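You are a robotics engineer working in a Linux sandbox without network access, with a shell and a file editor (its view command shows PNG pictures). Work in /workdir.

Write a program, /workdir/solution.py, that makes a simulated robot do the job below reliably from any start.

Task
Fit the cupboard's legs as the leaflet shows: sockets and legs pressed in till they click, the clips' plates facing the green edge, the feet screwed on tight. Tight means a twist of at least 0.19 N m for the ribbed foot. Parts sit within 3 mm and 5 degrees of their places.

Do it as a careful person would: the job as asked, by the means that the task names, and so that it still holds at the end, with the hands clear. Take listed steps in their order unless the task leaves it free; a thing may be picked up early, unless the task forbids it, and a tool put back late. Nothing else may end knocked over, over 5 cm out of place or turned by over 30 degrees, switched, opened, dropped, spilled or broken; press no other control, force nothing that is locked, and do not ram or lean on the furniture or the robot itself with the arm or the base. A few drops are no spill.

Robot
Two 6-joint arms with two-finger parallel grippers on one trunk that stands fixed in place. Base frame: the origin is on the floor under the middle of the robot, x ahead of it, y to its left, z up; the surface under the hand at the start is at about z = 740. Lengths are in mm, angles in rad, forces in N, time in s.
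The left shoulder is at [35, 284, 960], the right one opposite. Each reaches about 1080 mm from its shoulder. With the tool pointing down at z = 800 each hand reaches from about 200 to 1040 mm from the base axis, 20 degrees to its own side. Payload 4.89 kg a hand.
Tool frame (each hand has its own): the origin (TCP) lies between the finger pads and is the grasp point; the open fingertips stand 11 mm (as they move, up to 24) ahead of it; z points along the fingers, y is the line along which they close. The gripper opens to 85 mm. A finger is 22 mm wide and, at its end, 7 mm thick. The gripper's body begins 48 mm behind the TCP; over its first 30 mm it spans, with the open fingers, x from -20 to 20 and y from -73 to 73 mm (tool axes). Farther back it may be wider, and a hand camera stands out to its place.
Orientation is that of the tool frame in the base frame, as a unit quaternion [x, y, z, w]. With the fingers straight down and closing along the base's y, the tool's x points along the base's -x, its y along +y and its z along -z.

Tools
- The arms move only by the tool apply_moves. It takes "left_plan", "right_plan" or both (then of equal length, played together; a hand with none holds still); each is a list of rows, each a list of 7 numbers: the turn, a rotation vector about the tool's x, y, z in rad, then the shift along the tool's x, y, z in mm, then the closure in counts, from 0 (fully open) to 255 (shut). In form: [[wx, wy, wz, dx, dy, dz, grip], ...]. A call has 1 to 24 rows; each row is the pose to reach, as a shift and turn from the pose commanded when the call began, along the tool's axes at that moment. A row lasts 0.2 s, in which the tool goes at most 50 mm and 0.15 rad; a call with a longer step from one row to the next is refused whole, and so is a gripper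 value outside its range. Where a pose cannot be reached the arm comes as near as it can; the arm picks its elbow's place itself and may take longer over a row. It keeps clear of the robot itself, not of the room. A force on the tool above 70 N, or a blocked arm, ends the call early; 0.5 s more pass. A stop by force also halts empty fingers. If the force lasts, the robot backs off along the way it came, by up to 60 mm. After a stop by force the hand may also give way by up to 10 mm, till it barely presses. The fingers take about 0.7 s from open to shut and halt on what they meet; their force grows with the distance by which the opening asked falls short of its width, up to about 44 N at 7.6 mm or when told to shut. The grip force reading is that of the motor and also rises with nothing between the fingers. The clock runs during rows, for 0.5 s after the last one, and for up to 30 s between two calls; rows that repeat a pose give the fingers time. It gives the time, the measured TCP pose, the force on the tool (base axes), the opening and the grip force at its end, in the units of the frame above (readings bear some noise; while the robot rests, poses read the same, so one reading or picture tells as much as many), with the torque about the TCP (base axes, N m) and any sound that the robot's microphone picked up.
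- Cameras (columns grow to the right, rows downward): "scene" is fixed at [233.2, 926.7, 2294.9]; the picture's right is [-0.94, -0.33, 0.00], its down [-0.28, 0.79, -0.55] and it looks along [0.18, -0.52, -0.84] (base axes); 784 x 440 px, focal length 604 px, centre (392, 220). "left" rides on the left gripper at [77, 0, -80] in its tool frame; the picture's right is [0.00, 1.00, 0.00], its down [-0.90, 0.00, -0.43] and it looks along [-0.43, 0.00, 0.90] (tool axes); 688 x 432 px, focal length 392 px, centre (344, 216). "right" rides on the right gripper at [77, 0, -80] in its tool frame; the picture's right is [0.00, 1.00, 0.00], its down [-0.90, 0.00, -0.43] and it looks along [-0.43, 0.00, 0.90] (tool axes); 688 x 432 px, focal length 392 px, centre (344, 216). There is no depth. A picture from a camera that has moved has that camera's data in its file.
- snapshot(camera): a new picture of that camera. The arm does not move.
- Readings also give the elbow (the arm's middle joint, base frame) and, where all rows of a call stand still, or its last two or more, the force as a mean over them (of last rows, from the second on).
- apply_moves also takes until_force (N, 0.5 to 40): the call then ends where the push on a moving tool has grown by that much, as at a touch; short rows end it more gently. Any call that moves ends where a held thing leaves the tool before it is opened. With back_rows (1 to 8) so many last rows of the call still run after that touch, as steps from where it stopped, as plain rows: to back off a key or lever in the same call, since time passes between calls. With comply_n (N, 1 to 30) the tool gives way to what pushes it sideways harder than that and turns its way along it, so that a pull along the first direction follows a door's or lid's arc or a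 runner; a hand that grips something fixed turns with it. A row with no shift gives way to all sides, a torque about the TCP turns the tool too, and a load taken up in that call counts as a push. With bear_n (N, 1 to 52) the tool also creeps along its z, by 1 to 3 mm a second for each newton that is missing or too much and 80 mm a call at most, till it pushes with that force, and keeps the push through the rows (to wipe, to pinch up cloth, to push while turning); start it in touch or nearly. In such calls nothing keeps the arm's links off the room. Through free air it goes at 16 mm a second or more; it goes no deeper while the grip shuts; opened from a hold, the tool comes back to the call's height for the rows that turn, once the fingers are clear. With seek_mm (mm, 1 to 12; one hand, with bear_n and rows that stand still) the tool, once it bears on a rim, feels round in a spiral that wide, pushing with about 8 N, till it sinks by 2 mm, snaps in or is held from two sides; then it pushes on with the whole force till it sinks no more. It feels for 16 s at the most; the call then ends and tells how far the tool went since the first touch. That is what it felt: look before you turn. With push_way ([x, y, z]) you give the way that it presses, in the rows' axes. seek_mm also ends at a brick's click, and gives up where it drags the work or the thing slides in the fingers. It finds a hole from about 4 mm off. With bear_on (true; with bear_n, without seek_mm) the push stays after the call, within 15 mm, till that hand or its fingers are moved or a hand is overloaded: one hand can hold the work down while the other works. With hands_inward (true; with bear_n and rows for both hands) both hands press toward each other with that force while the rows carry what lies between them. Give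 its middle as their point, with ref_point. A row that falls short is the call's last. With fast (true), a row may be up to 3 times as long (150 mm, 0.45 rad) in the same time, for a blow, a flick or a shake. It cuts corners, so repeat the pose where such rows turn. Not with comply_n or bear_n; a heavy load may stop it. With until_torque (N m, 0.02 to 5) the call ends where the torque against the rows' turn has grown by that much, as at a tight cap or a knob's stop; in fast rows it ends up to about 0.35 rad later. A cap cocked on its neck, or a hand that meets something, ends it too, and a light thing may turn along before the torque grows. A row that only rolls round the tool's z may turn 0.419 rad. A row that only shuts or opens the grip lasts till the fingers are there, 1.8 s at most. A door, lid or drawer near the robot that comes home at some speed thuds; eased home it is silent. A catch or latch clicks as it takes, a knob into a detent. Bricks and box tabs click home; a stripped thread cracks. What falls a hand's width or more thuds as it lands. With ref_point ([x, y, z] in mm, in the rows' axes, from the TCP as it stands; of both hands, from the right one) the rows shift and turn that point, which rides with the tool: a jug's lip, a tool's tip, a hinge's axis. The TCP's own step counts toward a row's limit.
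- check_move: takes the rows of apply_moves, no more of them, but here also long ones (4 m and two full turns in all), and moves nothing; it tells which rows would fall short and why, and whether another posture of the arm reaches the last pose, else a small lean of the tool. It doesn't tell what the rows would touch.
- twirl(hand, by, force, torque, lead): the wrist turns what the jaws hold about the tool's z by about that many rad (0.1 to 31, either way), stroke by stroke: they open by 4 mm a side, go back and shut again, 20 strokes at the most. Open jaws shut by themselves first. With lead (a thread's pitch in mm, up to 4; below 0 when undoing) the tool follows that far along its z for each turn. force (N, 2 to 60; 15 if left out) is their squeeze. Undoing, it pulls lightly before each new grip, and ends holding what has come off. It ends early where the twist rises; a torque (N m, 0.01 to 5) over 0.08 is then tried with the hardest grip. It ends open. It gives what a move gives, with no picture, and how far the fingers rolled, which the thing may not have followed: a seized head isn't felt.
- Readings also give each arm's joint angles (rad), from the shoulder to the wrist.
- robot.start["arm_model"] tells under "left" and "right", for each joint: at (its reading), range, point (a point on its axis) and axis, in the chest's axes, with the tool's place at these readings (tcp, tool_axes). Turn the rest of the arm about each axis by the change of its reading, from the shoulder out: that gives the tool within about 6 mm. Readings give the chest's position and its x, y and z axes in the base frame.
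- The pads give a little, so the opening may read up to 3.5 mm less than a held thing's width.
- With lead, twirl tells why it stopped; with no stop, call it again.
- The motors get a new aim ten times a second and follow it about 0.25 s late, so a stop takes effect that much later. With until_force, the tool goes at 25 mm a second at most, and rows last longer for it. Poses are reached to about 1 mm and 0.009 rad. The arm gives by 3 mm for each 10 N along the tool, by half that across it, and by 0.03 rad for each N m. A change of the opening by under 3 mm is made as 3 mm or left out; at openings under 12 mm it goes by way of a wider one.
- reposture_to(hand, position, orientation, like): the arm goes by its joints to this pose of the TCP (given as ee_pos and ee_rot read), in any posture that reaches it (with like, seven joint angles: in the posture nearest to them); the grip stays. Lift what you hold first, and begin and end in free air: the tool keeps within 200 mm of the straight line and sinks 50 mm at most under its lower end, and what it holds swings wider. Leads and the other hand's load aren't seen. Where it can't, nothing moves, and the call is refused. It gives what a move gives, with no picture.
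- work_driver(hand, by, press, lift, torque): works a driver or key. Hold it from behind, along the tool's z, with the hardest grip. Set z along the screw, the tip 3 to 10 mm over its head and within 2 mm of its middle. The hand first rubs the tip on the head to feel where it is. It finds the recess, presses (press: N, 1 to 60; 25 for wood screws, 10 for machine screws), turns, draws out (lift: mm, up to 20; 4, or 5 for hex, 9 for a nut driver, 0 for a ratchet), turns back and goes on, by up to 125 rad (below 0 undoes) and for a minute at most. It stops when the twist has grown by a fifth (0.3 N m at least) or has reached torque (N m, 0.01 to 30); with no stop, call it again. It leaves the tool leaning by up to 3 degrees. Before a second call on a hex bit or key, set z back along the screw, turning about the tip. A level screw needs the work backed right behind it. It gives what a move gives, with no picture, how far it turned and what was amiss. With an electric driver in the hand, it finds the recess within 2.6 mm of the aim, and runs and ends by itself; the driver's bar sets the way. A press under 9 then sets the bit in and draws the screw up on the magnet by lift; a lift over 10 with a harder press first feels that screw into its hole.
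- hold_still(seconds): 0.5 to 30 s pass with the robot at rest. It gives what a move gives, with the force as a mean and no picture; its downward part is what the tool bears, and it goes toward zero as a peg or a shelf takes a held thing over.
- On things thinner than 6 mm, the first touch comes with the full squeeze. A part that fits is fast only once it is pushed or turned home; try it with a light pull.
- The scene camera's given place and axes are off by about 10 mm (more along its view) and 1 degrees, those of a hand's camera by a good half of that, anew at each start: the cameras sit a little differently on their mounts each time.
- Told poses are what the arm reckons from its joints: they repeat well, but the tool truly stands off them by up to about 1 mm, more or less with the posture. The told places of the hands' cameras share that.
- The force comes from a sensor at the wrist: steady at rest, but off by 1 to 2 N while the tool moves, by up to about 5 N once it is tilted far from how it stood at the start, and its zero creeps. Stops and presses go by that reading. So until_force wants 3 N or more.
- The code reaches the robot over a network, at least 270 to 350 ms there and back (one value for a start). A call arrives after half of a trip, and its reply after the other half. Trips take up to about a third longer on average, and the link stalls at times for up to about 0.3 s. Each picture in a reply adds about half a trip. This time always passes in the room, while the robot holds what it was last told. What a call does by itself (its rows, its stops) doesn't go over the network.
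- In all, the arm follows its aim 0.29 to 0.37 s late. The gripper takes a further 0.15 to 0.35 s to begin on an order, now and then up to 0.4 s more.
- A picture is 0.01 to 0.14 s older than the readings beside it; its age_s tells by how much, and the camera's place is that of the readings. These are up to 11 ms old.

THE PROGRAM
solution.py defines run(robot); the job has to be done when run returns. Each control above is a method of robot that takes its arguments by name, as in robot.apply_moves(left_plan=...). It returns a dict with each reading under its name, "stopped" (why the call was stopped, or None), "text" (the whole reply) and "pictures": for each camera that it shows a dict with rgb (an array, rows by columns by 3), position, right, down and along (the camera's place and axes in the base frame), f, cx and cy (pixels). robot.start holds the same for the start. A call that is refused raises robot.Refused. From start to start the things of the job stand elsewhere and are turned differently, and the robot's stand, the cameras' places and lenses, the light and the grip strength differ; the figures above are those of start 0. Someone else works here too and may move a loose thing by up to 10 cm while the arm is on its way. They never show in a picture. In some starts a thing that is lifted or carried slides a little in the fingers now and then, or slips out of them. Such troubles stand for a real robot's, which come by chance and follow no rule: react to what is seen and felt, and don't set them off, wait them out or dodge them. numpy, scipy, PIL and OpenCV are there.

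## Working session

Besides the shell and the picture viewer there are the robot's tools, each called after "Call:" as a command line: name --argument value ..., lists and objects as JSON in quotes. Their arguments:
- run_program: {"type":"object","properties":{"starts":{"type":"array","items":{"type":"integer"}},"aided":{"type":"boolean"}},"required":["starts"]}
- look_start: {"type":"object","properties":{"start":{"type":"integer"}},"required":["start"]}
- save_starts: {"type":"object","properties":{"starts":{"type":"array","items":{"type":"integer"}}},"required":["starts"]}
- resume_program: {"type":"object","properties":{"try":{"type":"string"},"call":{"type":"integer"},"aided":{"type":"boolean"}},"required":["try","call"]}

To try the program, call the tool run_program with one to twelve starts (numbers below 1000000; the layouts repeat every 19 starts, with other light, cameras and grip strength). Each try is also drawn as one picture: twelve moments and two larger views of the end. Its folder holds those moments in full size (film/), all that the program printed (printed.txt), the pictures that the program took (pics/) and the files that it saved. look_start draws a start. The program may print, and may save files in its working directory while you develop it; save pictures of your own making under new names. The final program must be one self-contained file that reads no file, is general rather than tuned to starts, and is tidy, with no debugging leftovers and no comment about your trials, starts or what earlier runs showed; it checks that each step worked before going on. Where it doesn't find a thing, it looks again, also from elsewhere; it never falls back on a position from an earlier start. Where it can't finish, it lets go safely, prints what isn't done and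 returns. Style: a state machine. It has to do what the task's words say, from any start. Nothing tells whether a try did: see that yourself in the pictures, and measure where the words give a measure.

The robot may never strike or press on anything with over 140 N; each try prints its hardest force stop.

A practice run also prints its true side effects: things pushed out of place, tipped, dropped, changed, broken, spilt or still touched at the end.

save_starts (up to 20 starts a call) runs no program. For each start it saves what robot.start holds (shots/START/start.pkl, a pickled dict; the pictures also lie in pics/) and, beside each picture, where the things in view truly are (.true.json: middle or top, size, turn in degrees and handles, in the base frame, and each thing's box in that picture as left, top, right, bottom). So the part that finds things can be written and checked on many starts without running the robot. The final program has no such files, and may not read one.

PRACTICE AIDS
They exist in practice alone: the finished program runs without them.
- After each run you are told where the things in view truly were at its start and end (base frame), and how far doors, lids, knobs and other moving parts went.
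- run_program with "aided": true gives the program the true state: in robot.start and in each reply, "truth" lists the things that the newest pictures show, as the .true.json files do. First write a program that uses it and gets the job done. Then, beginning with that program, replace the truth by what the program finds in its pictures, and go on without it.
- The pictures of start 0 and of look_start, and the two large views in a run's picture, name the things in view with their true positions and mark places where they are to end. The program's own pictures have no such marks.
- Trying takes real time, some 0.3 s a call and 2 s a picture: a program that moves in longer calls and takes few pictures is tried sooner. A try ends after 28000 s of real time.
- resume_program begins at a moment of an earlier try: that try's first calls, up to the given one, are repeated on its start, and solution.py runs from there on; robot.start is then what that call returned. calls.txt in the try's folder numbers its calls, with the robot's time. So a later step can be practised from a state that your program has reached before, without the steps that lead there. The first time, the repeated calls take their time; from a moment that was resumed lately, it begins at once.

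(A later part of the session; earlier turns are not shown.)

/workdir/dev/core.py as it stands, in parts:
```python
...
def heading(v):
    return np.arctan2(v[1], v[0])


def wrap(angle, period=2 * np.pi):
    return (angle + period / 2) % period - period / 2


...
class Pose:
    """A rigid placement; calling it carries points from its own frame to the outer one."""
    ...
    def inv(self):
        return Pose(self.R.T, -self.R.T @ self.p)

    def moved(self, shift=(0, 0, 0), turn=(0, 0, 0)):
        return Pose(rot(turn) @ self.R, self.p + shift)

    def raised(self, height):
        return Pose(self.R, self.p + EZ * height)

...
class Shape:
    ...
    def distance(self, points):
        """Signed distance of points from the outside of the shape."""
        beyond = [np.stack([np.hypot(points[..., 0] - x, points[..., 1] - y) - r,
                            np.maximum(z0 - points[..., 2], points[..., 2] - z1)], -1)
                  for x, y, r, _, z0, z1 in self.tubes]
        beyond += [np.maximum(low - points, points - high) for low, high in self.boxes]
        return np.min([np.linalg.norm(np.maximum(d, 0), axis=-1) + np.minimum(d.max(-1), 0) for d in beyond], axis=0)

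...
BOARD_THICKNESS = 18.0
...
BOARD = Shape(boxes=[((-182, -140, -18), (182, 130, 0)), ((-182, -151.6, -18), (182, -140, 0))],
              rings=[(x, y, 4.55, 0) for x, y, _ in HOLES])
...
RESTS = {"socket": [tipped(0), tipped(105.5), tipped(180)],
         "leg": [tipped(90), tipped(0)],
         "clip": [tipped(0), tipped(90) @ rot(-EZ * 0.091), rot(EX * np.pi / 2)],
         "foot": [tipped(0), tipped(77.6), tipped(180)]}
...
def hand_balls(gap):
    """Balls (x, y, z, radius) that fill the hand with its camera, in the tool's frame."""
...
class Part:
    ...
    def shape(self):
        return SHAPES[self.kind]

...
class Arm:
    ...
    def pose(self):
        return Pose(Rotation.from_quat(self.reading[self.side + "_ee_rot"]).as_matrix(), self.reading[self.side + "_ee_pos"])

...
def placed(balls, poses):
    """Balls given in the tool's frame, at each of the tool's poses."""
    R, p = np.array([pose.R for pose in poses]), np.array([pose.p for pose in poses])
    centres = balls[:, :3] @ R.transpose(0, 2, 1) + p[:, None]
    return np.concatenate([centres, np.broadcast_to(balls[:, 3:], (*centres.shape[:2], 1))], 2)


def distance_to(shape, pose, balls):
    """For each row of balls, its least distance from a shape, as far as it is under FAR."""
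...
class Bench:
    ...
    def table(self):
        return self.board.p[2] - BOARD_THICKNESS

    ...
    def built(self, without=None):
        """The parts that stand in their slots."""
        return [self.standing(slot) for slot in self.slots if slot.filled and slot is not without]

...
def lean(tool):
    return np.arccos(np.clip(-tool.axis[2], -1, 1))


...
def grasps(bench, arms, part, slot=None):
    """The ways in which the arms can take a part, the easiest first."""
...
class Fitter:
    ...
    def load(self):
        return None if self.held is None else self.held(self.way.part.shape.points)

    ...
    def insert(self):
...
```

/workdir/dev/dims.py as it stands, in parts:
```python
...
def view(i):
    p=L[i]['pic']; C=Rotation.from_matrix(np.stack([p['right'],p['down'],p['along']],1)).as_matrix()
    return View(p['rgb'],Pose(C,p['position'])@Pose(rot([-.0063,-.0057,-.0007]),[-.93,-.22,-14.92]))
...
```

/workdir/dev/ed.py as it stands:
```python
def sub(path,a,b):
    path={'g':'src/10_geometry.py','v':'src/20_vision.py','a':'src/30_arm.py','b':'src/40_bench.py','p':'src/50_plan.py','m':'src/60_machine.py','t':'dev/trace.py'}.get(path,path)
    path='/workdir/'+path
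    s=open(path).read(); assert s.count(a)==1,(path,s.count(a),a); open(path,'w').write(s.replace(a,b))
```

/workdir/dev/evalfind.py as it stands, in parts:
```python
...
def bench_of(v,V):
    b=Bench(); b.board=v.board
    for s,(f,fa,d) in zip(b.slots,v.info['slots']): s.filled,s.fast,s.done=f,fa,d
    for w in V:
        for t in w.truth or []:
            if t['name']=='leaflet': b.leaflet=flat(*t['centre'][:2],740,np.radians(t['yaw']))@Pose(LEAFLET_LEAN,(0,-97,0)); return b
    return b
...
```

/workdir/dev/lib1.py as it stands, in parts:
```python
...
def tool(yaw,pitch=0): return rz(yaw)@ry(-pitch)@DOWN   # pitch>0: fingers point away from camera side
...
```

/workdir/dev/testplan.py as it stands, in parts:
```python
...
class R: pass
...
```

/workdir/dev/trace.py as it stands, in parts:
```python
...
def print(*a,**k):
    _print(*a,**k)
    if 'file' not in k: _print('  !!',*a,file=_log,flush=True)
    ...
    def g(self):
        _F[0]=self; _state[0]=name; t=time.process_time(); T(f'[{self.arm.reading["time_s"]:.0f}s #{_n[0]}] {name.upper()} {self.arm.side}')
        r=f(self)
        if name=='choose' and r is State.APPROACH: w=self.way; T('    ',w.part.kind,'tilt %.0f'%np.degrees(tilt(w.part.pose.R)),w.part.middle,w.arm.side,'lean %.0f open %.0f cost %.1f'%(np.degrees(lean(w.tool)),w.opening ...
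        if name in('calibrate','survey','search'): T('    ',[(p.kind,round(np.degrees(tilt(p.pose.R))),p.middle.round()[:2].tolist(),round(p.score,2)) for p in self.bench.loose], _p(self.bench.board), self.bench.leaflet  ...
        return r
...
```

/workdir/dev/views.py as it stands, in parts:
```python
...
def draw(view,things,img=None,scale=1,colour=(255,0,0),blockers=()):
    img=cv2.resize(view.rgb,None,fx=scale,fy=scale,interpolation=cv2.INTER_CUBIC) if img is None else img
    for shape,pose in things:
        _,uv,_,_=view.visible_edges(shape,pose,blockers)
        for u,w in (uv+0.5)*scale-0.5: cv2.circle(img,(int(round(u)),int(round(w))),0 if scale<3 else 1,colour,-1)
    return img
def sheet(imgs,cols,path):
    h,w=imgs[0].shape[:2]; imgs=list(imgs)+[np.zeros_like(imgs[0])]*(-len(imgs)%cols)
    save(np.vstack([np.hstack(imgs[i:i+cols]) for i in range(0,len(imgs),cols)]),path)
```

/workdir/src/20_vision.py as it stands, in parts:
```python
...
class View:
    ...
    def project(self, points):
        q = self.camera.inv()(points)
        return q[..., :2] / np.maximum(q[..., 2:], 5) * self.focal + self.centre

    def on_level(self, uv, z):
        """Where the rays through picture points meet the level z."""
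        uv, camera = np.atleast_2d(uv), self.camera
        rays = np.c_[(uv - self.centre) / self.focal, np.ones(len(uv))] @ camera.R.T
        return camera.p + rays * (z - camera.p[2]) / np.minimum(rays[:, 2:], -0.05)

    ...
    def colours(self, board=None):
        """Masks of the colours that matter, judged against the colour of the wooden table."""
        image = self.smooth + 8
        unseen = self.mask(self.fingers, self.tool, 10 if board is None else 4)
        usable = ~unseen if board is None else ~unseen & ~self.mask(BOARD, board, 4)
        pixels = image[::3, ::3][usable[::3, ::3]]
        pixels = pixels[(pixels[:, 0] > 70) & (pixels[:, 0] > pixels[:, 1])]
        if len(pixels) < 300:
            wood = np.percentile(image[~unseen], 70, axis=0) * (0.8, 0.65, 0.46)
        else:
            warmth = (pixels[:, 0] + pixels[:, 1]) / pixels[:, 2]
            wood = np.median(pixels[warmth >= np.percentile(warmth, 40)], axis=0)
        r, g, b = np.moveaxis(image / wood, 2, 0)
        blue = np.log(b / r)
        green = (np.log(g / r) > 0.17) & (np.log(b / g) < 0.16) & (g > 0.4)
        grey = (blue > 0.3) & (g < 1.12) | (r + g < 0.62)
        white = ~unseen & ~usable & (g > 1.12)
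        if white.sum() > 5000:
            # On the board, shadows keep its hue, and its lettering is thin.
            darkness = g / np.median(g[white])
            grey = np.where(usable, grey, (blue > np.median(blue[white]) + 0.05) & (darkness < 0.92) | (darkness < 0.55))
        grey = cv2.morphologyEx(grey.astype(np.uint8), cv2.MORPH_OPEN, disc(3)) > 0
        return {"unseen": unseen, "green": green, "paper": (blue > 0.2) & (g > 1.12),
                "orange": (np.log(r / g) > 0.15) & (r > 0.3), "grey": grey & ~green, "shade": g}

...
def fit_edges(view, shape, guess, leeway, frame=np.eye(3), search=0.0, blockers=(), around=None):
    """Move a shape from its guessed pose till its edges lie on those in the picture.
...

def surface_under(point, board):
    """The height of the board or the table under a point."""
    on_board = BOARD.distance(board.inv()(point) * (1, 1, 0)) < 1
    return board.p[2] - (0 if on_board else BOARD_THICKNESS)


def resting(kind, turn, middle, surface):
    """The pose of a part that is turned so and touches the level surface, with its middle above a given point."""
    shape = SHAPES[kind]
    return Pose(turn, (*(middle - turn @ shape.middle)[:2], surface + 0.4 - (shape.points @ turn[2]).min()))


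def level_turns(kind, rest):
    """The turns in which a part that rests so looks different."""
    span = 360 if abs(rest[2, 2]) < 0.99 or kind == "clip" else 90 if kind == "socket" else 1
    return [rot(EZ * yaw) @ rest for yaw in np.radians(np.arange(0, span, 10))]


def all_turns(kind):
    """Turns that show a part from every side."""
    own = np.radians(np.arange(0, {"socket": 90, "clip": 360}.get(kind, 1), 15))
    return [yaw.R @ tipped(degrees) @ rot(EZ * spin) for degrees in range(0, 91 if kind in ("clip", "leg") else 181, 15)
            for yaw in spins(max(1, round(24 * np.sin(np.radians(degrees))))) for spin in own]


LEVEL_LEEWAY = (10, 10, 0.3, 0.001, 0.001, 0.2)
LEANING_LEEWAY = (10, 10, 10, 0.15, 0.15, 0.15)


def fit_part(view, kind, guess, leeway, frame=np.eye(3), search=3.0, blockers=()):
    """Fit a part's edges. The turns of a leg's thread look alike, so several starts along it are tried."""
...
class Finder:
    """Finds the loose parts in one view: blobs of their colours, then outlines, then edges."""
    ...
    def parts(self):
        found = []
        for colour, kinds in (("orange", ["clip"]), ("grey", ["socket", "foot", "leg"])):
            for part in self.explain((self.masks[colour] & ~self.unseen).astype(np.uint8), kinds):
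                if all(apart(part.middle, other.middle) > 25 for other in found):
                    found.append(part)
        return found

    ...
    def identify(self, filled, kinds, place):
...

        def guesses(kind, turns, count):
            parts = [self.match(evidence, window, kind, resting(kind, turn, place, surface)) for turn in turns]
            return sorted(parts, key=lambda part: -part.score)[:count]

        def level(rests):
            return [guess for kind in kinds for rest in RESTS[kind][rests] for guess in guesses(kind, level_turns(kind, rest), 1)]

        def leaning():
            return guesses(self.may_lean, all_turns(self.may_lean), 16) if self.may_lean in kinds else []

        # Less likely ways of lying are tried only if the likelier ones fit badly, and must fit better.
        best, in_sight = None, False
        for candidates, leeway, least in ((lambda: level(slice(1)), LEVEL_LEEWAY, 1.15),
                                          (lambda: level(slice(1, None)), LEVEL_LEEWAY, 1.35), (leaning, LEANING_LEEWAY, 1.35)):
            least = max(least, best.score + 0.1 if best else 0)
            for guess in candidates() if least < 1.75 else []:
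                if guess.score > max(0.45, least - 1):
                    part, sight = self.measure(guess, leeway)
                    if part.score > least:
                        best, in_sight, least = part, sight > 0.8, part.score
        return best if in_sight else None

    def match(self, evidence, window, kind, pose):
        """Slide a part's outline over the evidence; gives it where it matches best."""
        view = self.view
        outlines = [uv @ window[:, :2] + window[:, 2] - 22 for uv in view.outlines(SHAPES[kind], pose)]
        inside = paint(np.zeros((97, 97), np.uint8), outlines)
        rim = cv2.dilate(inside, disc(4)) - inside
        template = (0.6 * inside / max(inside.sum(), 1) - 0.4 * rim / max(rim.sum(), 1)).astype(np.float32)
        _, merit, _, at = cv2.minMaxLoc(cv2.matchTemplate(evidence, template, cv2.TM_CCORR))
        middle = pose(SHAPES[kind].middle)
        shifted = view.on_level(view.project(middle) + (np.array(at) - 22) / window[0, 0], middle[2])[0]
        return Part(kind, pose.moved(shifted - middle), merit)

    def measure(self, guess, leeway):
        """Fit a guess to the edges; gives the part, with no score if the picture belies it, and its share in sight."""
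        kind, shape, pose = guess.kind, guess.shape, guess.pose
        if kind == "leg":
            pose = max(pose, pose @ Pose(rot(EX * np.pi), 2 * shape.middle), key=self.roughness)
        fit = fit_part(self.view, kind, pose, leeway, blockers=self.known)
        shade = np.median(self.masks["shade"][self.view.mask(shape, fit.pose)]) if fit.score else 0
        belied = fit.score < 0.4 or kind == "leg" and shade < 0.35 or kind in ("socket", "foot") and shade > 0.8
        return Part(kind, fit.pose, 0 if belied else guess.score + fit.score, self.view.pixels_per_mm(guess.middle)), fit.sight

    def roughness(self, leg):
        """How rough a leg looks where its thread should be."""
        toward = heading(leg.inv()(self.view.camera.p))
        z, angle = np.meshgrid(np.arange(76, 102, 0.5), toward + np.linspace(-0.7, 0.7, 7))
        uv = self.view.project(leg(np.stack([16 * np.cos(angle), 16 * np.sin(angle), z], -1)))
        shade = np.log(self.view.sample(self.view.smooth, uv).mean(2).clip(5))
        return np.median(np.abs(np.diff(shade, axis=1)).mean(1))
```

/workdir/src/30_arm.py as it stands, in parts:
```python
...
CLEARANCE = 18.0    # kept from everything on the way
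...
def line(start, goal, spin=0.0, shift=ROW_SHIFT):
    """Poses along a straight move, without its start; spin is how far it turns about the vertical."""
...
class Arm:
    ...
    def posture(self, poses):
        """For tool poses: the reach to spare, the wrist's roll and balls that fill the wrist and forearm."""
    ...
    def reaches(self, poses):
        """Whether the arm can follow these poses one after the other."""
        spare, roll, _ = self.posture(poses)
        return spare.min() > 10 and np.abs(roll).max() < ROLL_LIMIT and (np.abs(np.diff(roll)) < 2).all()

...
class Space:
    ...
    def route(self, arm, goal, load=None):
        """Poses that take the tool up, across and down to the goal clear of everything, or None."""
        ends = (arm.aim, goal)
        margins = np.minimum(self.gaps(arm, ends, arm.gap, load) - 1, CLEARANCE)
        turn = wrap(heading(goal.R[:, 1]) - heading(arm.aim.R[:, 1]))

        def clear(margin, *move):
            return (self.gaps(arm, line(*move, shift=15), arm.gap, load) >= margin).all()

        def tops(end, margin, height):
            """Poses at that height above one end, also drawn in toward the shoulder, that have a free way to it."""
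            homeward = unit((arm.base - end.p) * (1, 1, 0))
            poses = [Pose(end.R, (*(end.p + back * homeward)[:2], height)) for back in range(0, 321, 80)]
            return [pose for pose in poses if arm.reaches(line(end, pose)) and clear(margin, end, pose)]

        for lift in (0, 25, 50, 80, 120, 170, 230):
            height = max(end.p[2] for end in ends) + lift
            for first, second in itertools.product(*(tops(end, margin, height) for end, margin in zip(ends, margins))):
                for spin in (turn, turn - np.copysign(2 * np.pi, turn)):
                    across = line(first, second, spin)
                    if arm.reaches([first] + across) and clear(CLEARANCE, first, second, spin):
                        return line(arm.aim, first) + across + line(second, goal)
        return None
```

```bash
cd /workdir/runs && for s in 20 21; do echo == $s; grep -E "##|!!|saw" 021_start$s/trace.txt | grep -v sabotage | awk '/DROP/{n=0} /saw/{if(n++>0)next} {print}' | cut -c1-260 | sed 's/\.0//g; s/  */ /g' ; done
```

```text
== 20
 saw [('socket', 0, [789, -212, 759], 1.7)] cpu 14 | truth [([789, -211, 759], 0, 740)]
 ## DROP socket [227.4 130.7 58.6] step 2 6
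 saw [('socket', 0, [772, -179, 759], 1.62)] cpu 17 | truth [([772, -178, 759], 0, 740)]
 ## DROP socket [183.1 107.4 58.6] step 6 13
 saw [('socket', 64, [771, -153, 769], 1.56)] cpu 12 | truth [([771, -151, 769], 63, 735)]
 ## DROP socket [-188.1 -114.7 58.6] step 3 6
 saw [('socket', 180, [529, 336, 759], 1.62)] cpu 15 | truth []
 ## DROP socket [130. -80. 58.6] step 5 6
 saw [] cpu 15 | truth [([562, -80, 775], 0, 755), ([722, -80, 767], 0, 747)]
 ## DROP leg [312.1 14. 106.2] step 4 23
 saw [('leg', 90, [656, -256, 757], 1.6)] cpu 10 | truth [([656, -255, 757], 90, 740)]
 !! carry: the left arm did not get where it was sent (stopped in row 4 (left hand): the held thing left the tool; the commanded pose is now the measured one)
 !! approach: a leg is not where it was
 ## DROP leg [228.1 38.1 62.3] step 7 21
 saw [] cpu 1 | truth [([721, -81, 818], 0, 763)]
 ## DROP leg [ 13.6 -56.8 105.6] step 4 17
 saw [('leg', 90, [585, 37, 775], 1.44)] cpu 11 | truth [([562, 180, 818], 0, 763), ([583, 36, 775], 90, 752)]
 ## DROP clip [152.6 71.3 150.2] step 10 20
 saw [] cpu 0 | truth []
 !! the clip stopped 56 mm short of its place
 ## DROP clip [161.4 -76.4 150.2] step 13 15
 saw [] cpu 4 | truth []
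 ## GIVE UP ['clip']
 ## DROP foot [-186.7 52.1 178.5] step 6 9
 saw [('foot', 180, [694, 325, 763], 1.56)] cpu 6 | truth [([694, 325, 763], 180, 740)]
 ## DROP foot [ -0.1 -53.3 178.5] step 4 10
 saw [('foot', 0, [591, 54, 781], 1.75), ('foot', 0, [548, -250, 763], 1.78)] cpu 1 | truth [([589, 54, 781], 0, 758)]
 ## DROP foot [ -4. -52.7 147. ] step 3 10
 saw [('foot', 0, [590, 54, 781], 1.76)] cpu 2 | truth [([588, 54, 781], 0, 758)]
 ## DROP foot [250.4 -44.4 178.5] step 6 12
 saw [('foot', 0, [596, -204, 763], 1.75)] cpu 5 | truth [([595, -204, 763], 0, 740)]
 !! all parts are fitted
== 21
 saw [('socket', 0, [611, -431, 759], 1.65)] cpu 13 | truth [([610, -431, 759], 0, 740), ([646, -552, 759], 0, 740)]
 ## DROP socket [255.2 -52.1 83.6] step 5 11
 saw [('socket', 0, [700, -337, 759], 1.18)] cpu 13 | truth [([699, -336, 759], 0, 740)]
 ## DROP socket [235.5 -42.6 83.6] step 2 6
 saw [('socket', 0, [700, -336, 759], 1.22)] cpu 14 | truth [([699, -336, 759], 0, 740), ([822, -230, 767], 0, 747)]
 ## DROP socket [-283.8 52.4 58.6] step 5 10
 saw [('socket', 0, [681, 354, 760], 1.65), ('socket', 180, [777, 239, 760], 1.75)] cpu 8 | truth [([777, 238, 760], 180, 740)]
 !! approach: a socket is not where it was
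 ## DROP socket [-310. 1.5 58.6] step 5 11
 saw [('socket', 0, [735, 201, 760], 1.63)] cpu 36 | truth [([736, 201, 759], 0, 740)]
 ## GIVE UP ['socket']
 ## DROP leg [-182.7 20. 103. ] step 21 28
 !! carry: the left arm did not get where it was sent (it fell short)
 !! carry: the left arm did not get where it was sent (it fell short)
 !! carry: the left arm did not get where it was sent (it fell short)
 saw [('leg', 90, [919, -45, 758], 1.55)] cpu 4 | truth [([920, -46, 757], 90, 740)]
 !! check: the leg is not in its place
 ## DROP leg [105.3 132.1 101.6] step 5 22
 saw [('leg', 90, [991, -210, 757], 1.31), ('leg', 90, [920, -48, 757], 1.55)] cpu 21 | truth [([920, -46, 757], 90, 740), ([991, -209, 757], 90, 734)]
 ## DROP leg [168.7 126.1 69.3] step 5 18
 saw [('leg', 90, [949, -294, 757], 1.57)] cpu 13 | truth [([950, -294, 757], 90, 734), ([991, -209, 757], 90, 733)]
 ## DROP leg [-100. -257.4 69.3] step 20 21
 saw [] cpu 11 | truth []
 !! approach: a leg is not where it was
 ## GIVE UP ['leg', 'leg']
 ## DROP foot [-153.7 48.8 178.5] step 9 11
 saw [] cpu 7 | truth []
 !! all parts are fitted
```

```bash
cd /workdir/runs && for s in 22 23; do echo == $s; grep -E "##|!!|saw" 021_start$s/trace.txt | grep -v sabotage | awk '/DROP/{n=0} /saw/{if(n++>0)next} {print}' | cut -c1-230 | sed 's/\.0//g; s/  */ /g' ; done; grep -n -A14 "DROP socket \[-310" 021_start21/trace.txt | cut -c1-200 | head -5; grep -n -B3 -A3 "fell short" 021_start21/trace.txt | cut -c1-250 | head -30
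```

```text
== 22
 saw [('socket', 0, [492, -113, 759], 1.82)] cpu 15 | truth [([491, -113, 759], 0, 740)]
 ## DROP socket [ 138.1 -110.1 58.6] step 4 6
 saw [('socket', 0, [582, -88, 777], 1.7), ('socket', 0, [492, 136, 759], 1.7)] cpu 11 | truth [([582, -89, 777], 0, 758)]
 ## DROP socket [ -97. -170. 58.6] step 2 6
 saw [] cpu 5 | truth []
 ## DROP socket [-130. 80. 58.6] step 10 10
 saw [] cpu 4 | truth [([772, 180, 775], 0, 756)]
 !! check: the socket stands beside its holes
 ## GIVE UP ['socket']
 ## DROP leg [-307.2 34.1 103. ] step 7 17
 saw [('leg', 90, [750, 411, 758], 1.58)] cpu 3 | truth [([751, 411, 757], 90, 734)]
 ## DROP leg [-149. 78.5 103.9] step 14 16
 !! aim: the leg is not seen in the fingers
 !! aim: the leg is not seen in the fingers
 !! aim: the leg is not seen in the fingers
 saw [('leg', 95, [613, 54, 767], 1.64)] cpu 4 | truth [([612, 52, 775], 90, 752), ([771, -81, 818], 0, 763)]
 ## DROP leg [ -3.7 -79.1 62.5] step 1 7
 saw [('leg', 90, [604, 47, 776], 1.63)] cpu 11 | truth [([605, 47, 775], 90, 752)]
 ## DROP leg [-56. -18.6 102. ] step 7 15
 saw [('leg', 90, [707, 111, 776], 1.56)] cpu 42 | truth [([708, 111, 775], 90, 751)]
 ## DROP clip [ 178.5 -111.8 150.2] step 21 28
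 saw [('clip', 0, [597, -159, 750], 1.74)] cpu 3 | truth [([596, -159, 750], 0, 740)]
 !! a clip does not go home
 ## GIVE UP slot
 ## DROP foot [303.4 95.9 178.5] step 6 12
 saw [('foot', 0, [786, -254, 762], 1.84), ('foot', 0, [698, -356, 762], 1.8)] cpu 1 | truth [([786, -253, 763], 0, 740), ([697, -356, 763], 0, 740)]
 ## DROP foot [130. 80. 178.5] step 9 10
 saw [] cpu 2 | truth [([771, -81, 876], 0, 853)]
 !! all parts are fitted
== 23
 saw [('socket', 0, [544, -239, 759], 1.8)] cpu 15 | truth [([543, -240, 759], 0, 740)]
 ## DROP socket [130. 80. 58.6] step 9 9
 saw [] cpu 24 | truth [([772, -130, 776], 0, 756)]
 !! check: the socket stands beside its holes
 ## DROP socket [-130. -80. 58.6] step 6 7
 saw [] cpu 15 | truth [([612, 130, 776], 0, 756)]
 !! check: the socket stands beside its holes
 !! the socket stopped 9 mm short of its place
 !! the socket stopped 9 mm short of its place
 !! the socket stopped 8 mm short of its place
 !! the socket stopped 8 mm short of its place
 ## DROP socket [130. -80. 58.6] step 5 6
 saw [] cpu 18 | truth [([612, -130, 776], 0, 756), ([772, -131, 767], 1, 747)]
 !! check: the socket stands beside its holes
 ## DROP socket [ -4.4 -205.9 58.6] step 20 25
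 saw [('socket', 0, [493, 12, 759], 1.78)] cpu 15 | truth [([612, -130, 767], 0, 747), ([493, 11, 759], 0, 740)]
 ## DROP leg [283.5 -18.6 105.6] step 4 17
 saw [('leg', 90, [671, -280, 757], 1.6), ('leg', 92, [785, -362, 757], 1.55)] cpu 11 | truth [([671, -281, 757], 90, 740), ([785, -364, 757], 90, 740)]
 ## DROP leg [130. -80. 105.] step 15 16
 saw [('leg', 90, [811, 419, 759], 1.55)] cpu 5 | truth [([813, 419, 757], 90, 740)]
 ## DROP leg [-376.2 113.1 104.1] step 4 16
 saw [('leg', 90, [808, 379, 758], 1.66)] cpu 1 | truth [([809, 379, 757], 90, 739)]
 ## DROP leg [-127.4 123.1 181.4] step 7 21
 saw [('leg', 90, [840, 94, 758], 1.68)] cpu 1 | truth [([841, 93, 757], 90, 733), ([772, 130, 818], 0, 763)]
 !! approach: the left arm can't take the leg as it lies
 ## GIVE UP ['leg']
 ## DROP clip [-126.2 -92.8 150.2] step 12 23
 saw [('clip', 90, [557, 94, 781], 1.38)] cpu 7 | truth [([557, 93, 780], 90, 753)]
 !! carry: the right arm did not get where it was sent (stopped in row 4 (right hand): the held thing left the tool; the commanded pose is now the measured one)
 !! carry: the right arm did not get where it was sent (stopped in row 1 (right hand): the held thing left the tool; the commanded pose is now the measured one)
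 ## DROP clip [246.3 140.1 150.2] step 7 15
 saw [('clip', 0, [921, -320, 749], 1.77)] cpu 0 | truth [([920, -321, 750], 180, 740)]
 ## DROP clip [ 243.2 -106. 150.2] step 33 49
 saw [('clip', 0, [676, -292, 750], 1.78)] cpu 4 | truth [([675, -293, 750], 0, 740)]
 ## DROP foot [ 290.3 -131. 178.5] step 6 14
 saw [] cpu 9 | truth [([637, -464, 763], 0, 740), ([541, -465, 763], 180, 740)]
 ## DROP foot [130. 80. 178.5] step 15 15
 saw [] cpu 4 | truth [([773, -130, 876], 0, 853)]
 ## DROP foot [-130. 80. 178.5] step 9 10
 saw [] cpu 3 | truth [([706, 269, 763], 0, 740), ([772, 130, 876], 0, 853)]
 ## DROP foot [-196.4 -2.8 178.5] step 6 16
 saw [('foot', 78, [614, 232, 766], 1.51)] cpu 5 | truth [([614, 232, 765], 77, 731), ([772, 130, 867], 0, 844)]
 !! all parts are fitted
136:   ## DROP socket [-310.     1.5   58.6] step 5 11
137-  !! carry: sabotage
138-[587s #144] RECOVER left
139-[591s #146] SEARCH left
140-       look 35 miss [-0.6 -0.4  0.2]
209-[950s #214] RECOVER left
210-[952s #215] CARRY left
211-       apply_moves [813.2  31.8 901. ] F [-3.4  0.  37.2] tw -0.02 gap 29.5 []
212:  !! carry: the left arm did not get where it was sent (it fell short)
213-[954s #216] RECOVER left
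214-[956s #217] CARRY left
215-       apply_moves [812.   32.8 898.5] F [-3.9  0.  33.6] tw 0.0 gap 29.2 []
216:  !! carry: the left arm did not get where it was sent (it fell short)
217-[958s #218] RECOVER left
218-[959s #219] CARRY left
219-       apply_moves [812.1  32.8 898.2] F [-5.1  0.7 33.9] tw 0.04 gap 28.8 []
220:  !! carry: the left arm did not get where it was sent (it fell short)
221-[961s #220] RECOVER left
222-[965s #222] SEARCH left
223-       look 59 miss [-1.4  0.7  0.1]
```

View /workdir/runs/021_start21/film.png

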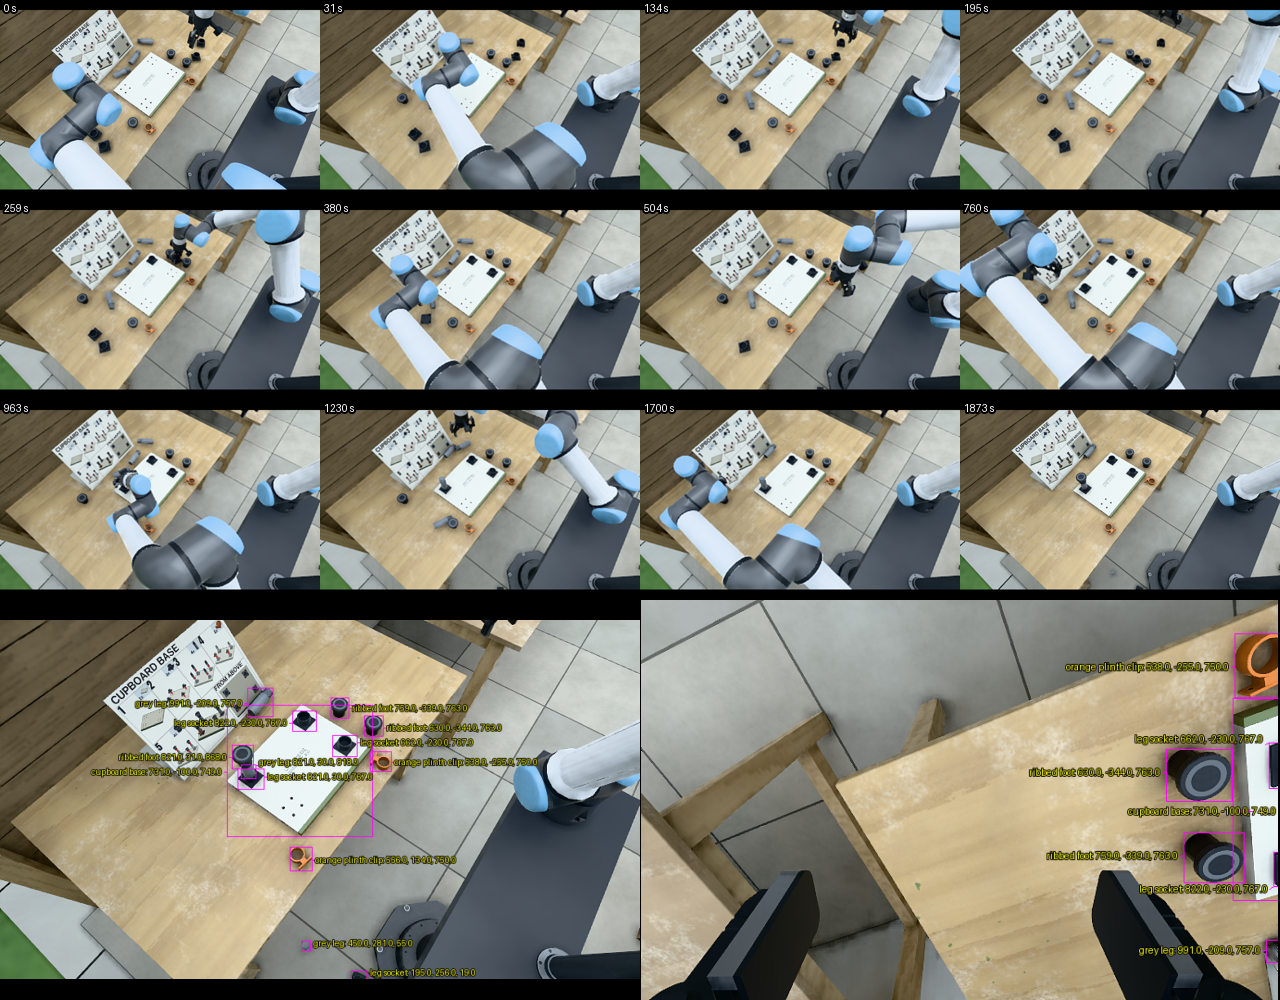

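```bash
cd /workdir/runs && f(){ cut -c1-190 | sed 's/\.0\b//g; s/  */ /g'; }; for r in 020_start20 020_start21 020_start22 020_start23 019_start19 021_start20 021_start21 021_start22 021_start23; do grep -B4 -E "apply_moves.*held thing left" $r/trace.txt | grep -E "CARRY|GRASP|INSERT|apply_moves" | f | sed "s/^/$r /"; done; echo; grep -A22 -m1 "SET_CLIP" 021_start22/trace.txt | f; echo; grep -B12 -A12 -m1 "stopped 9 mm" 021_start23/trace.txt | f
```

```text
020_start20 [650s #263] GRASP right
020_start20  apply_moves [ 820.9 -142.3 768. ] F [-0.5 -1.7 -0.2] tw -0.01 gap 62 []
020_start20 [660s #266] CARRY right
020_start20  apply_moves [ 818.9 -141.6 925.6] F [-1. -1.3 -0.9] tw -0.07 gap 0 ['stopped in row 5 (right hand): the held thing left the tool; the commanded pose is now the']
020_start23  apply_moves [614.1 131. 811.5] F [ 2. -1.9 14.6] tw 0.04 gap 31.4 []
020_start23  apply_moves [614.1 130.9 809.8] F [ 0. -2.9 21.6] tw 0.02 gap 27.5 []
020_start23  apply_moves [614. 130.8 809.4] F [-3.3 -3.1 30.1] tw 0 gap 28.2 []
020_start23  apply_moves [613.6 130.7 808.9] F [-7.9 -6.9 40.7] tw -0.01 gap 28.8 ['heard: snap']
020_start23  apply_moves [612.8 130.3 842.9] F [ 0.1 -0.2 -0.3] tw -0.01 gap 29.4 ['stopped in row 3 (right hand): the held thing left the tool; the commanded pose is now the']
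019_start19  apply_moves [ 749.9 -201.4 817.5] F [ 0. -0.9 -0.3] tw -0.01 gap 30.4 []
019_start19  apply_moves [ 750.6 -201.5 816.2] F [-0.6 -0.7 6.4] tw -0.01 gap 30.4 []
019_start19  apply_moves [ 749.9 -201.5 814.1] F [-2.4 -1.1 13. ] tw 0 gap 30.8 []
019_start19  apply_moves [ 750.1 -201.4 809.6] F [-3.5 -1.3 15.4] tw -0.01 gap 28 ['heard: snap']
019_start19  apply_moves [ 749.2 -200.9 846.1] F [-0.4 -0.8 -1.5] tw -0.02 gap 30 ['stopped in row 2 (right hand): the held thing left the tool; the commanded pose is now the']
021_start20 [874s #230] GRASP left
021_start20  apply_moves [830.7 227.4 768.8] F [-0.6 0. 1.5] tw -0.04 gap 54.3 []
021_start20 [899s #234] CARRY left
021_start20  apply_moves [817.9 226.2 875.6] F [-0.6 -0.4 0.7] tw -0.06 gap 0 ['stopped in row 4 (left hand): the held thing left the tool; the commanded pose is now the ']
021_start23 [1396s #410] GRASP right
021_start23  apply_moves [ 843.3 -258.9 766.9] F [ 0.5 1.5 -0.5] tw -0.11 gap 62.4 []
021_start23 [1410s #414] CARRY right
021_start23  apply_moves [ 843.3 -259.3 917.5] F [ 0.9 1.9 -1.4] tw -0.17 gap 12.8 ['stopped in row 4 (right hand): the held thing left the tool; the commanded pose is now the']
021_start23 [1434s #423] GRASP right
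021_start23  apply_moves [ 903.5 -286.4 766.9] F [ 3.3 1.5 -0.9] tw -0.3 gap 62.1 []
021_start23 [1456s #428] CARRY right
021_start23  apply_moves [ 903.2 -285.8 805.3] F [ 3. 1.2 -1.8] tw -0.29 gap 0 ['stopped in row 1 (right hand): the held thing left the tool; the commanded pose is now the']

[1400s #381] SET_CLIP left
 apply_moves [618.3 -87.2 815.3] F [-1.3 0.5 4.2] tw -0.07 gap 62 []
 apply_moves [618. -87.5 814. ] F [-1.5 -0.8 10. ] tw -0.05 gap 41.2 []
[1426s #388] CHECK right
 look 87 miss [0.2 0.3 0.2]
 board True [ 0.7 -0.7 0. ] -0.01
 slot clip [130. -80.] [-0.1 -0.4 0.5] yaw -4 ax [ 0.3 -0.2 100. ] | truth orange plinth clip [604, -80, 796] yaw -94 tilt 0
[1431s #391] SET_CLIP right
 apply_moves [618.9 -88.3 813.2] F [-0.4 0.7 6. ] tw -0.04 gap 62 []
 apply_moves [618.7 -87.8 812.1] F [-0.7 0.5 5.3] tw -0.03 gap 41.2 []
[1448s #397] CHECK right
 look 88 miss [ 0. -0.9 0.2]
 board True [0.2 0. 0. ] 0.01
 slot clip [130. -80.] [-0. -0.3 -0.1] yaw -7.2 ax [ -0.1 -0.1 100. ] | truth orange plinth clip [604, -79, 796] yaw -97 tilt 0
[1455s #400] SET_CLIP right
 apply_moves [619.8 -74.1 813.1] F [0.6 1.8 3.4] tw 0.18 gap 62.4 []
 apply_moves [618. -73.3 811.5] F [-1.2 1.9 -0.8] tw 0.2 gap 41.2 []
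[1480s #407] CHECK left
 look 89 miss [-1.4 0.7 0.2]
 board True [-1. 0.4 0. ] -0.04
 slot clip [130. -80.] [-0.6 -0.2 0.3] yaw 7.8 ax [ -0.3 0.1 100. ] | truth orange plinth clip [604, -81, 796] yaw -82 tilt 0
[1485s #410] SET_CLIP left
 apply_moves [618.8 -85. 813.9] F [-0.4 0.9 4.8] tw 0.04 gap 62 []

[353s #95] APPROACH right
 look 27 miss [-0.5 0.3 -0.2]
 saw [('socket', 0, [612, 131, 777], 1.19)] cpu 14 | truth [([612, 130, 776], 0, 756)]
[369s #97] GRASP right
 apply_moves [611.6 130.5 796.3] F [0.1 0.1 0.4] tw 0.01 gap 62.7 []
[398s #101] CARRY right
[400s #102] AIM right
 look 28 miss [ 0.1 -0.2 0.5]
 held socket shift [-1.4 0.2 2.4] turn [-0. -2.3 -1. ] score 0.45 SWUNG [613.8 131.3 813.1] | truth leg socket [612, 130, 815] yaw 153 tilt 1
 board True [ 0.1 -0.5 0. ] -0.05
[400s #103] INSERT right
 apply_moves [612.3 129.9 797.8] F [-0.1 0. 0.6] tw 0.02 gap 41.9 []
 !! the socket stopped 9 mm short of its place
[406s #106] CARRY right
[408s #107] AIM right
 look 29 miss [0.1 0.3 0.6]
 held socket shift [-0.3 0. 0.7] turn [ 0.2 0. -0.4] score 0.48 firm (0.52) [612.7 130.8 814.6] | truth leg socket [611, 130, 817] yaw 153 tilt 0
 board True [-0.1 -0.2 0. ] -0.02
[408s #108] INSERT right
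 apply_moves [614.6 130.8 797.9] F [-0.4 -0.2 1.7] tw 0.01 gap 41.9 []
 !! the socket stopped 9 mm short of its place
[415s #111] CARRY right
[417s #112] AIM right
 look 30 miss [-0.6 -0.3 -0.6]
 held socket shift [-0.6 -0. 0.4] turn [-0.1 -0.6 -0.6] score 0.51 SWUNG [613.6 130.1 816.1] | truth leg socket [612, 129, 819] yaw 153 tilt 0
```

```bash
cd /workdir/runs && f(){ cut -c1-170 | sed 's/\.0\b//g; s/  */ /g'; }; grep -B16 -m1 "SET_CLIP" 021_start22/trace.txt | f; grep "slot clip" 021_start22/trace.txt | awk '{print $(NF-2)}' | xargs; for r in 019_start19 020_start2[03] 021_start2[03]; do grep "slot clip" $r/trace.txt | awk '{print $(NF-2)}' | xargs; done; sed -n '/#405\]/,/#430\]/p;/1396s/,/1456s/p' 021_start23/trace.txt | f | head -30
cd ../dev; cat > c1.py <<'E'
from evalfind import *
V=load('021_start23'); ims=[]
for i in (27,):
    v=V[i]; b=bench_of(v,V); f=Finder(v,b.board,b.built(),b.may_lie_at,'socket')
    P=f.parts(); im=draw(v,[(p.shape,p.pose) for p in P]); m=v.rgb.copy(); m[f.masks['grey']]=(0,0,255); m[f.unseen]//=3
    ims+=[im,m]
sheet(ims,2,'/workdir/tmp/a.png')
E
python3 c1.py
```

```text
[1352s #365] APPROACH right
 look 84 miss [-1.6 1.1 1.3]
 saw [('clip', 0, [749, 310, 751], 1.77)] cpu 1 | truth [([749, 310, 750], 0, 740)]
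[1365s #368] GRASP left
 apply_moves [754.4 326.7 767. ] F [-0.3 2.3 -0.4] tw 0.11 gap 62.4 []
[1380s #372] CARRY left
[1384s #373] AIM left
 look 85 miss [-1.1 -0.3 -0.8]
 held clip shift [ 0.8 0.1 -0.3] turn [-0.2 0.3 -0.1] score 0.84 firm (0.85) [606. -79.6 909.5] | truth orange plinth clip [606, -81, 909] yaw -90 tilt 
 board True [-0.7 0.7 0. ] -0.01
[1384s #374] INSERT left
 apply_moves [622.5 -74. 813.4] F [-1.6 1.7 0.5] tw 0.17 gap 42 []
[1396s #378] CHECK left
 look 86 miss [0. 0.5 0.3]
 board True [-0.1 -0.3 0. ] -0.01
 slot clip [130. -80.] [0.4 0.6 3.2] yaw 0.4 ax [ -0.2 0.2 100. ] | truth orange plinth clip [605, -80, 796] yaw -90 tilt 1
[1400s #381] SET_CLIP left
-90.0 -94.0 -97.0 -82.0 -99.0 -84.0 -97.0 -97.0 -83.0 -99.0 -97.0
-91.0 -91.0 -91.0 -91.0
-90.0
-90.0 -90.0 -90.0 -90.0
-90.0
-90.0
[1396s #410] GRASP right
 apply_moves [ 843.3 -258.9 766.9] F [ 0.5 1.5 -0.5] tw -0.11 gap 62.4 []
[1410s #414] CARRY right
 apply_moves [ 843.3 -259.3 917.5] F [ 0.9 1.9 -1.4] tw -0.17 gap 12.8 ['stopped in row 4 (right hand): the held thing left the tool; the commanded pose is now th
 !! carry: the right arm did not get where it was sent (stopped in row 4 (right hand): the held thing left the tool; the commanded pose is now the measured one)
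[1412s #415] RECOVER right
[1416s #417] SEARCH right
 look 91 miss [ 0.4 -0.1 0.2]
 saw [('clip', 0, [907, -289, 749], 1.83)] cpu 0 | truth [([907, -291, 750], 0, 740)]
 [('foot', 0, [638, -464], 1.82), ('foot', 0, [502, -336], 1.87), ('leg', 90, [840, 92], 1.46), ('foot', 0, [1026, 290], 1.74), ('clip', 90, [557, 9
[1422s #420] CHOOSE right
 clip tilt 0 [ 907.2 -289.5 749.4] right lean 40 open 62 cost 7.3 cpu 2
[1422s #420] APPROACH right
 look 92 miss [ 0.6 0.2 -0.1]
 saw [('clip', 0, [907, -290, 749], 1.78)] cpu 0 | truth [([907, -291, 750], 0, 740)]
[1434s #423] GRASP right
 apply_moves [ 903.5 -286.4 766.9] F [ 3.3 1.5 -0.9] tw -0.3 gap 62.1 []
[1456s #428] CARRY right
```

View /workdir/tmp/a.png

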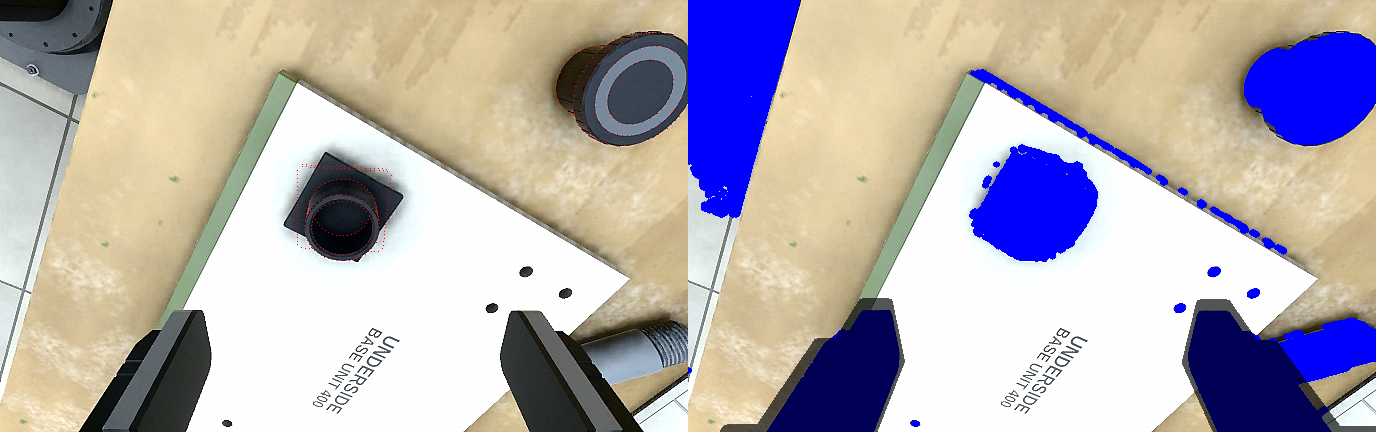

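```bash
cd /workdir/dev && cat > c1.py <<'E'
from testplan import *
arms,b=load(3)
for s in b.slots:
    if s.kind in('socket','leg'): s.filled=s.fast=s.done=True
b.loose=[]
s=[s for s in b.slots if s.kind=='clip'][1]; s.filled=True
p=Part('clip',b.board@s.home)
for w in grasps(b,arms,p,s)[:8]:
    print(w.arm.side,'lean %.0f'%np.degrees(lean(w.tool)),'closing vs plate %.0f'%np.degrees(wrap(heading(w.tool.R[:,1])-p.pose.yaw,np.pi)),[round(float(distance_to(p.shape,p.pose,placed(hand_balls(o),[w.tool]))[0]),1) for o in (47,51,56,62)],round(w.cost,1))
E
python3 c1.py; cd ../runs; for r in 019_start19 020_start2? 021_start2?; do echo $r $(grep -c SCREW $r/trace.txt) $(grep -c TIGHTEN $r/trace.txt) $(grep -c PRESS $r/trace.txt) $(grep "slot foot" $r/trace.txt | sed 's/.*\] \[\(.*\)\] yaw.*ax.*/\1/' | awk '{printf "%s ",$3}'); done; grep -h "held " 0{19,20,21}_start*/trace.txt | grep score | sed 's/.*held \([a-z]*\) .*score \([0-9.]*\) .*/\1 \2/' | sort | awk '{a[$1]=a[$1]" "$2} END{for(k in a) print k,a[k]}'
```

```text
right lean 40 closing vs plate -45 [2.1, 1.0, -0.3, -1.7] 3.7
left lean 40 closing vs plate 45 [2.1, 1.0, -0.3, -1.7] 3.7
right lean 40 closing vs plate 45 [2.1, 1.0, -0.3, -1.7] 3.8
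right lean 45 closing vs plate -45 [2.3, 1.2, -0.0, -1.4] 4.0
left lean 45 closing vs plate 45 [2.3, 1.2, -0.0, -1.4] 4.0
right lean 40 closing vs plate -15 [1.7, 3.7, 6.3, 9.5] 4.2
right lean 40 closing vs plate -30 [1.7, 3.7, 3.1, 2.9] 4.2
left lean 40 closing vs plate 30 [1.7, 3.7, 3.1, 2.9] 4.2
019_start19 4 4 8 9.1 0.8 0.6 9.5 0.3 0.6 9.6 0.6 0.9 9.6 0.7 0.1
020_start20 0 0 4
020_start21 0 0 0
020_start22 0 0 4
020_start23 4 4 4 9.6 0.6 0.8 9.4 0.1 0.7 9.5 0.4 0.8 9.1 0.3 0.5
021_start20 4 4 5 9.4 0.8 0.3 9.3 0.7 0.6 9.1 0.5 0.5 9. 0.6 0.4
021_start21 1 1 1 9.3 0.9 0.3
021_start22 3 3 4 9.5 0.8 0.7 9.8 0.5 0.6 9.5 0.6 0.7
021_start23 3 3 4 9.5 1. 0.7 9.3 0.7 0.3 9.7 0.6 1.
clip  0.84 0.87 0.87 0.87 0.87 0.88 0.92 0.93 0.93 0.95
socket  0.45 0.46 0.46 0.47 0.47 0.48 0.48 0.50 0.51 0.51 0.51 0.52 0.52 0.53 0.53 0.54 0.54 0.54 0.54 0.54 0.54 0.55 0.56 0.57 0.59 0.60 0.60 0.61 0.61 0.62 0.62 0.63 0.63 0.64 0.64 0.65 0.65 0.67 0.67 0.71 0.74
leg  0.28 0.29 0.31 0.57 0.60 0.66 0.66 0.66 0.70 0.71 0.71 0.71 0.71 0.72 0.72 0.73 0.73 0.74 0.74 0.75 0.76 0.77 0.78 0.79 0.79 0.80 0.81 0.81 0.82 0.83 0.83 0.84 0.84 0.85 0.85 0.85 0.87 0.87 0.87 0.88 0.89 0.89 0.94 0.95
foot  0.78 0.91 0.91 0.91 0.91 0.92 0.92 0.92 0.93 0.94 0.94 0.95 0.95 0.96 0.96 0.97
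```

```bash
cd /workdir && python3 - <<'E'
import sys,re; sys.path.insert(0,'dev')
from ed import sub
def between(path,a,b,new):
    p='/workdir/src/'+path; s=open(p).read(); i=s.index(a); j=s.index(b,i) if b else len(s); open(p,'w').write(s[:i]+new+s[j:])
# ---- vision
sub('v','''            darkness = g / np.median(g[white])
            grey = np.where(usable, grey, (blue > np.median(blue[white]) + 0.05) & (darkness < 0.92) | (darkness < 0.55))''','''            hue, shade = blue - max(np.median(blue[white]), 0.44), g / np.median(g[white])
            grey = np.where(usable, grey, (hue > 0.05) & (shade < 0.92) | (shade < 0.55))''')
between('20_vision.py','        def guesses(kind, turns, count):','    def match(','''        def guesses(kind, turns, count):
            parts = [self.match(evidence, window, kind, resting(kind, turn, place, surface)) for turn in turns]
            return sorted(parts, key=lambda part: -part.score)[:count]

        def level(rests):
            return [guess for kind in kinds for rest in RESTS[kind][rests]
                    for guess in guesses(kind, level_turns(kind, rest), 1 if kind == "leg" else 5)]

        def improve(best, candidates, least, leaning=False):
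            """Less likely ways of lying must fit clearly better."""
            least = max(least, best[0].score + 0.1)
            for guess in candidates:
                if guess.score > max(0.45, least - 1):
                    part, sight = self.measure(guess, leaning)
                    if part.score > least:
                        best, least = (part, sight), part.score
            return best

        candidates = level(slice(1))
        best = improve((Part(kinds[0], Pose()), 0), candidates, 1.15)
        if best[0].score < 1.62:
            fallen = level(slice(1, None))
            best = improve(best, fallen, 1.35)
            if self.may_lean in kinds and best[0].score < 1.55 and max(guess.score for guess in candidates + fallen) > 0.55:
                best = improve(best, guesses(self.may_lean, all_turns(self.may_lean), 12), 1.35, leaning=True)
        return best[0] if best[1] > 0.8 else None

''')
sub('v','def measure(self, guess, leeway):','def measure(self, guess, leaning):')
sub('v','''        fit = fit_part(self.view, kind, pose, leeway, blockers=self.known)
''','''        if leaning:
            pose = self.grounded(shape, fit_edges(self.view, shape, pose, (10, 10, 10, 0.15, 0.15, 0.15), blockers=self.known).pose)
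        leeway = (10, 10, 2, 0.1, 0.1, 0.1) if leaning else (10, 10, 0.3, 0.001, 0.001, 0.2)
        fit = fit_part(self.view, kind, pose, leeway, blockers=self.known)
''')
sub('v','''    def roughness(self, leg):''','''    def grounded(self, shape, pose):
        """Slide a pose along the line of sight till it touches the table or the board."""
        points, middle = pose(shape.points), pose(shape.middle)
        drop = (points[:, 2] - surface_under(points, self.board)).min()
        return pose.moved(self.view.on_level(self.view.project(middle), middle[2] - drop)[0] - middle)

    def roughness(self, leg):''')
sub('v','''LEVEL_LEEWAY = (10, 10, 0.3, 0.001, 0.001, 0.2)
LEANING_LEEWAY = (10, 10, 10, 0.15, 0.15, 0.15)


''','')
between('20_vision.py','def surface_under(','def resting(','''def surface_under(points, board):
    """The height of the board or the table under points."""
    return board.p[2] - BOARD_THICKNESS * (BOARD.distance(board.inv()(points) * (1, 1, 0)) > 0.01)


''')
# ---- arm
sub('a','''                    if arm.reaches([first] + across) and clear(CLEARANCE, first, second, spin):
                        return line(arm.aim, first) + across + line(second, goal)
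        return None
''','''                    if arm.reaches([first] + across) and clear(CLEARANCE, first, second, spin):
                        if load is not None:
                            across = self.lowered(arm, [first] + line(first, second, spin, CARRY_SHIFT), load)
                            first, second = across[0], across[-1]
                        return line(arm.aim, first) + across + line(second, goal)
        return None

    def lowered(self, arm, poses, load):
        """A level way, brought down to just over what stands or may stand on the table."""
        drops, sinking = np.zeros(len(poses)), np.ones(len(poses), bool)
        for drop in range(10, 200, 10):
            lower = [pose.raised(-drop) for pose in poses]
            gaps = self.gaps(arm, lower, arm.gap, load)
            sinking &= (gaps.min(1) > CLEARANCE + 4) & (gaps[:, 0] > CARRY_HEIGHT) & (arm.posture(lower)[0] > 10)
            drops[sinking] = drop
        drops[[0, -1]] = 0
        drops = np.minimum(drops, np.minimum(np.roll(drops, 1), np.roll(drops, -1)) + 10)
        steps = np.arange(len(poses))
        return [pose.raised(-(drops + 35 * np.abs(steps - k)).min()) for k, pose in enumerate(poses)]
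''')
E
python3 - <<'E'
print(open('/workdir/src/30_arm.py').read().count('FAR'))
E
```

```text
5
```

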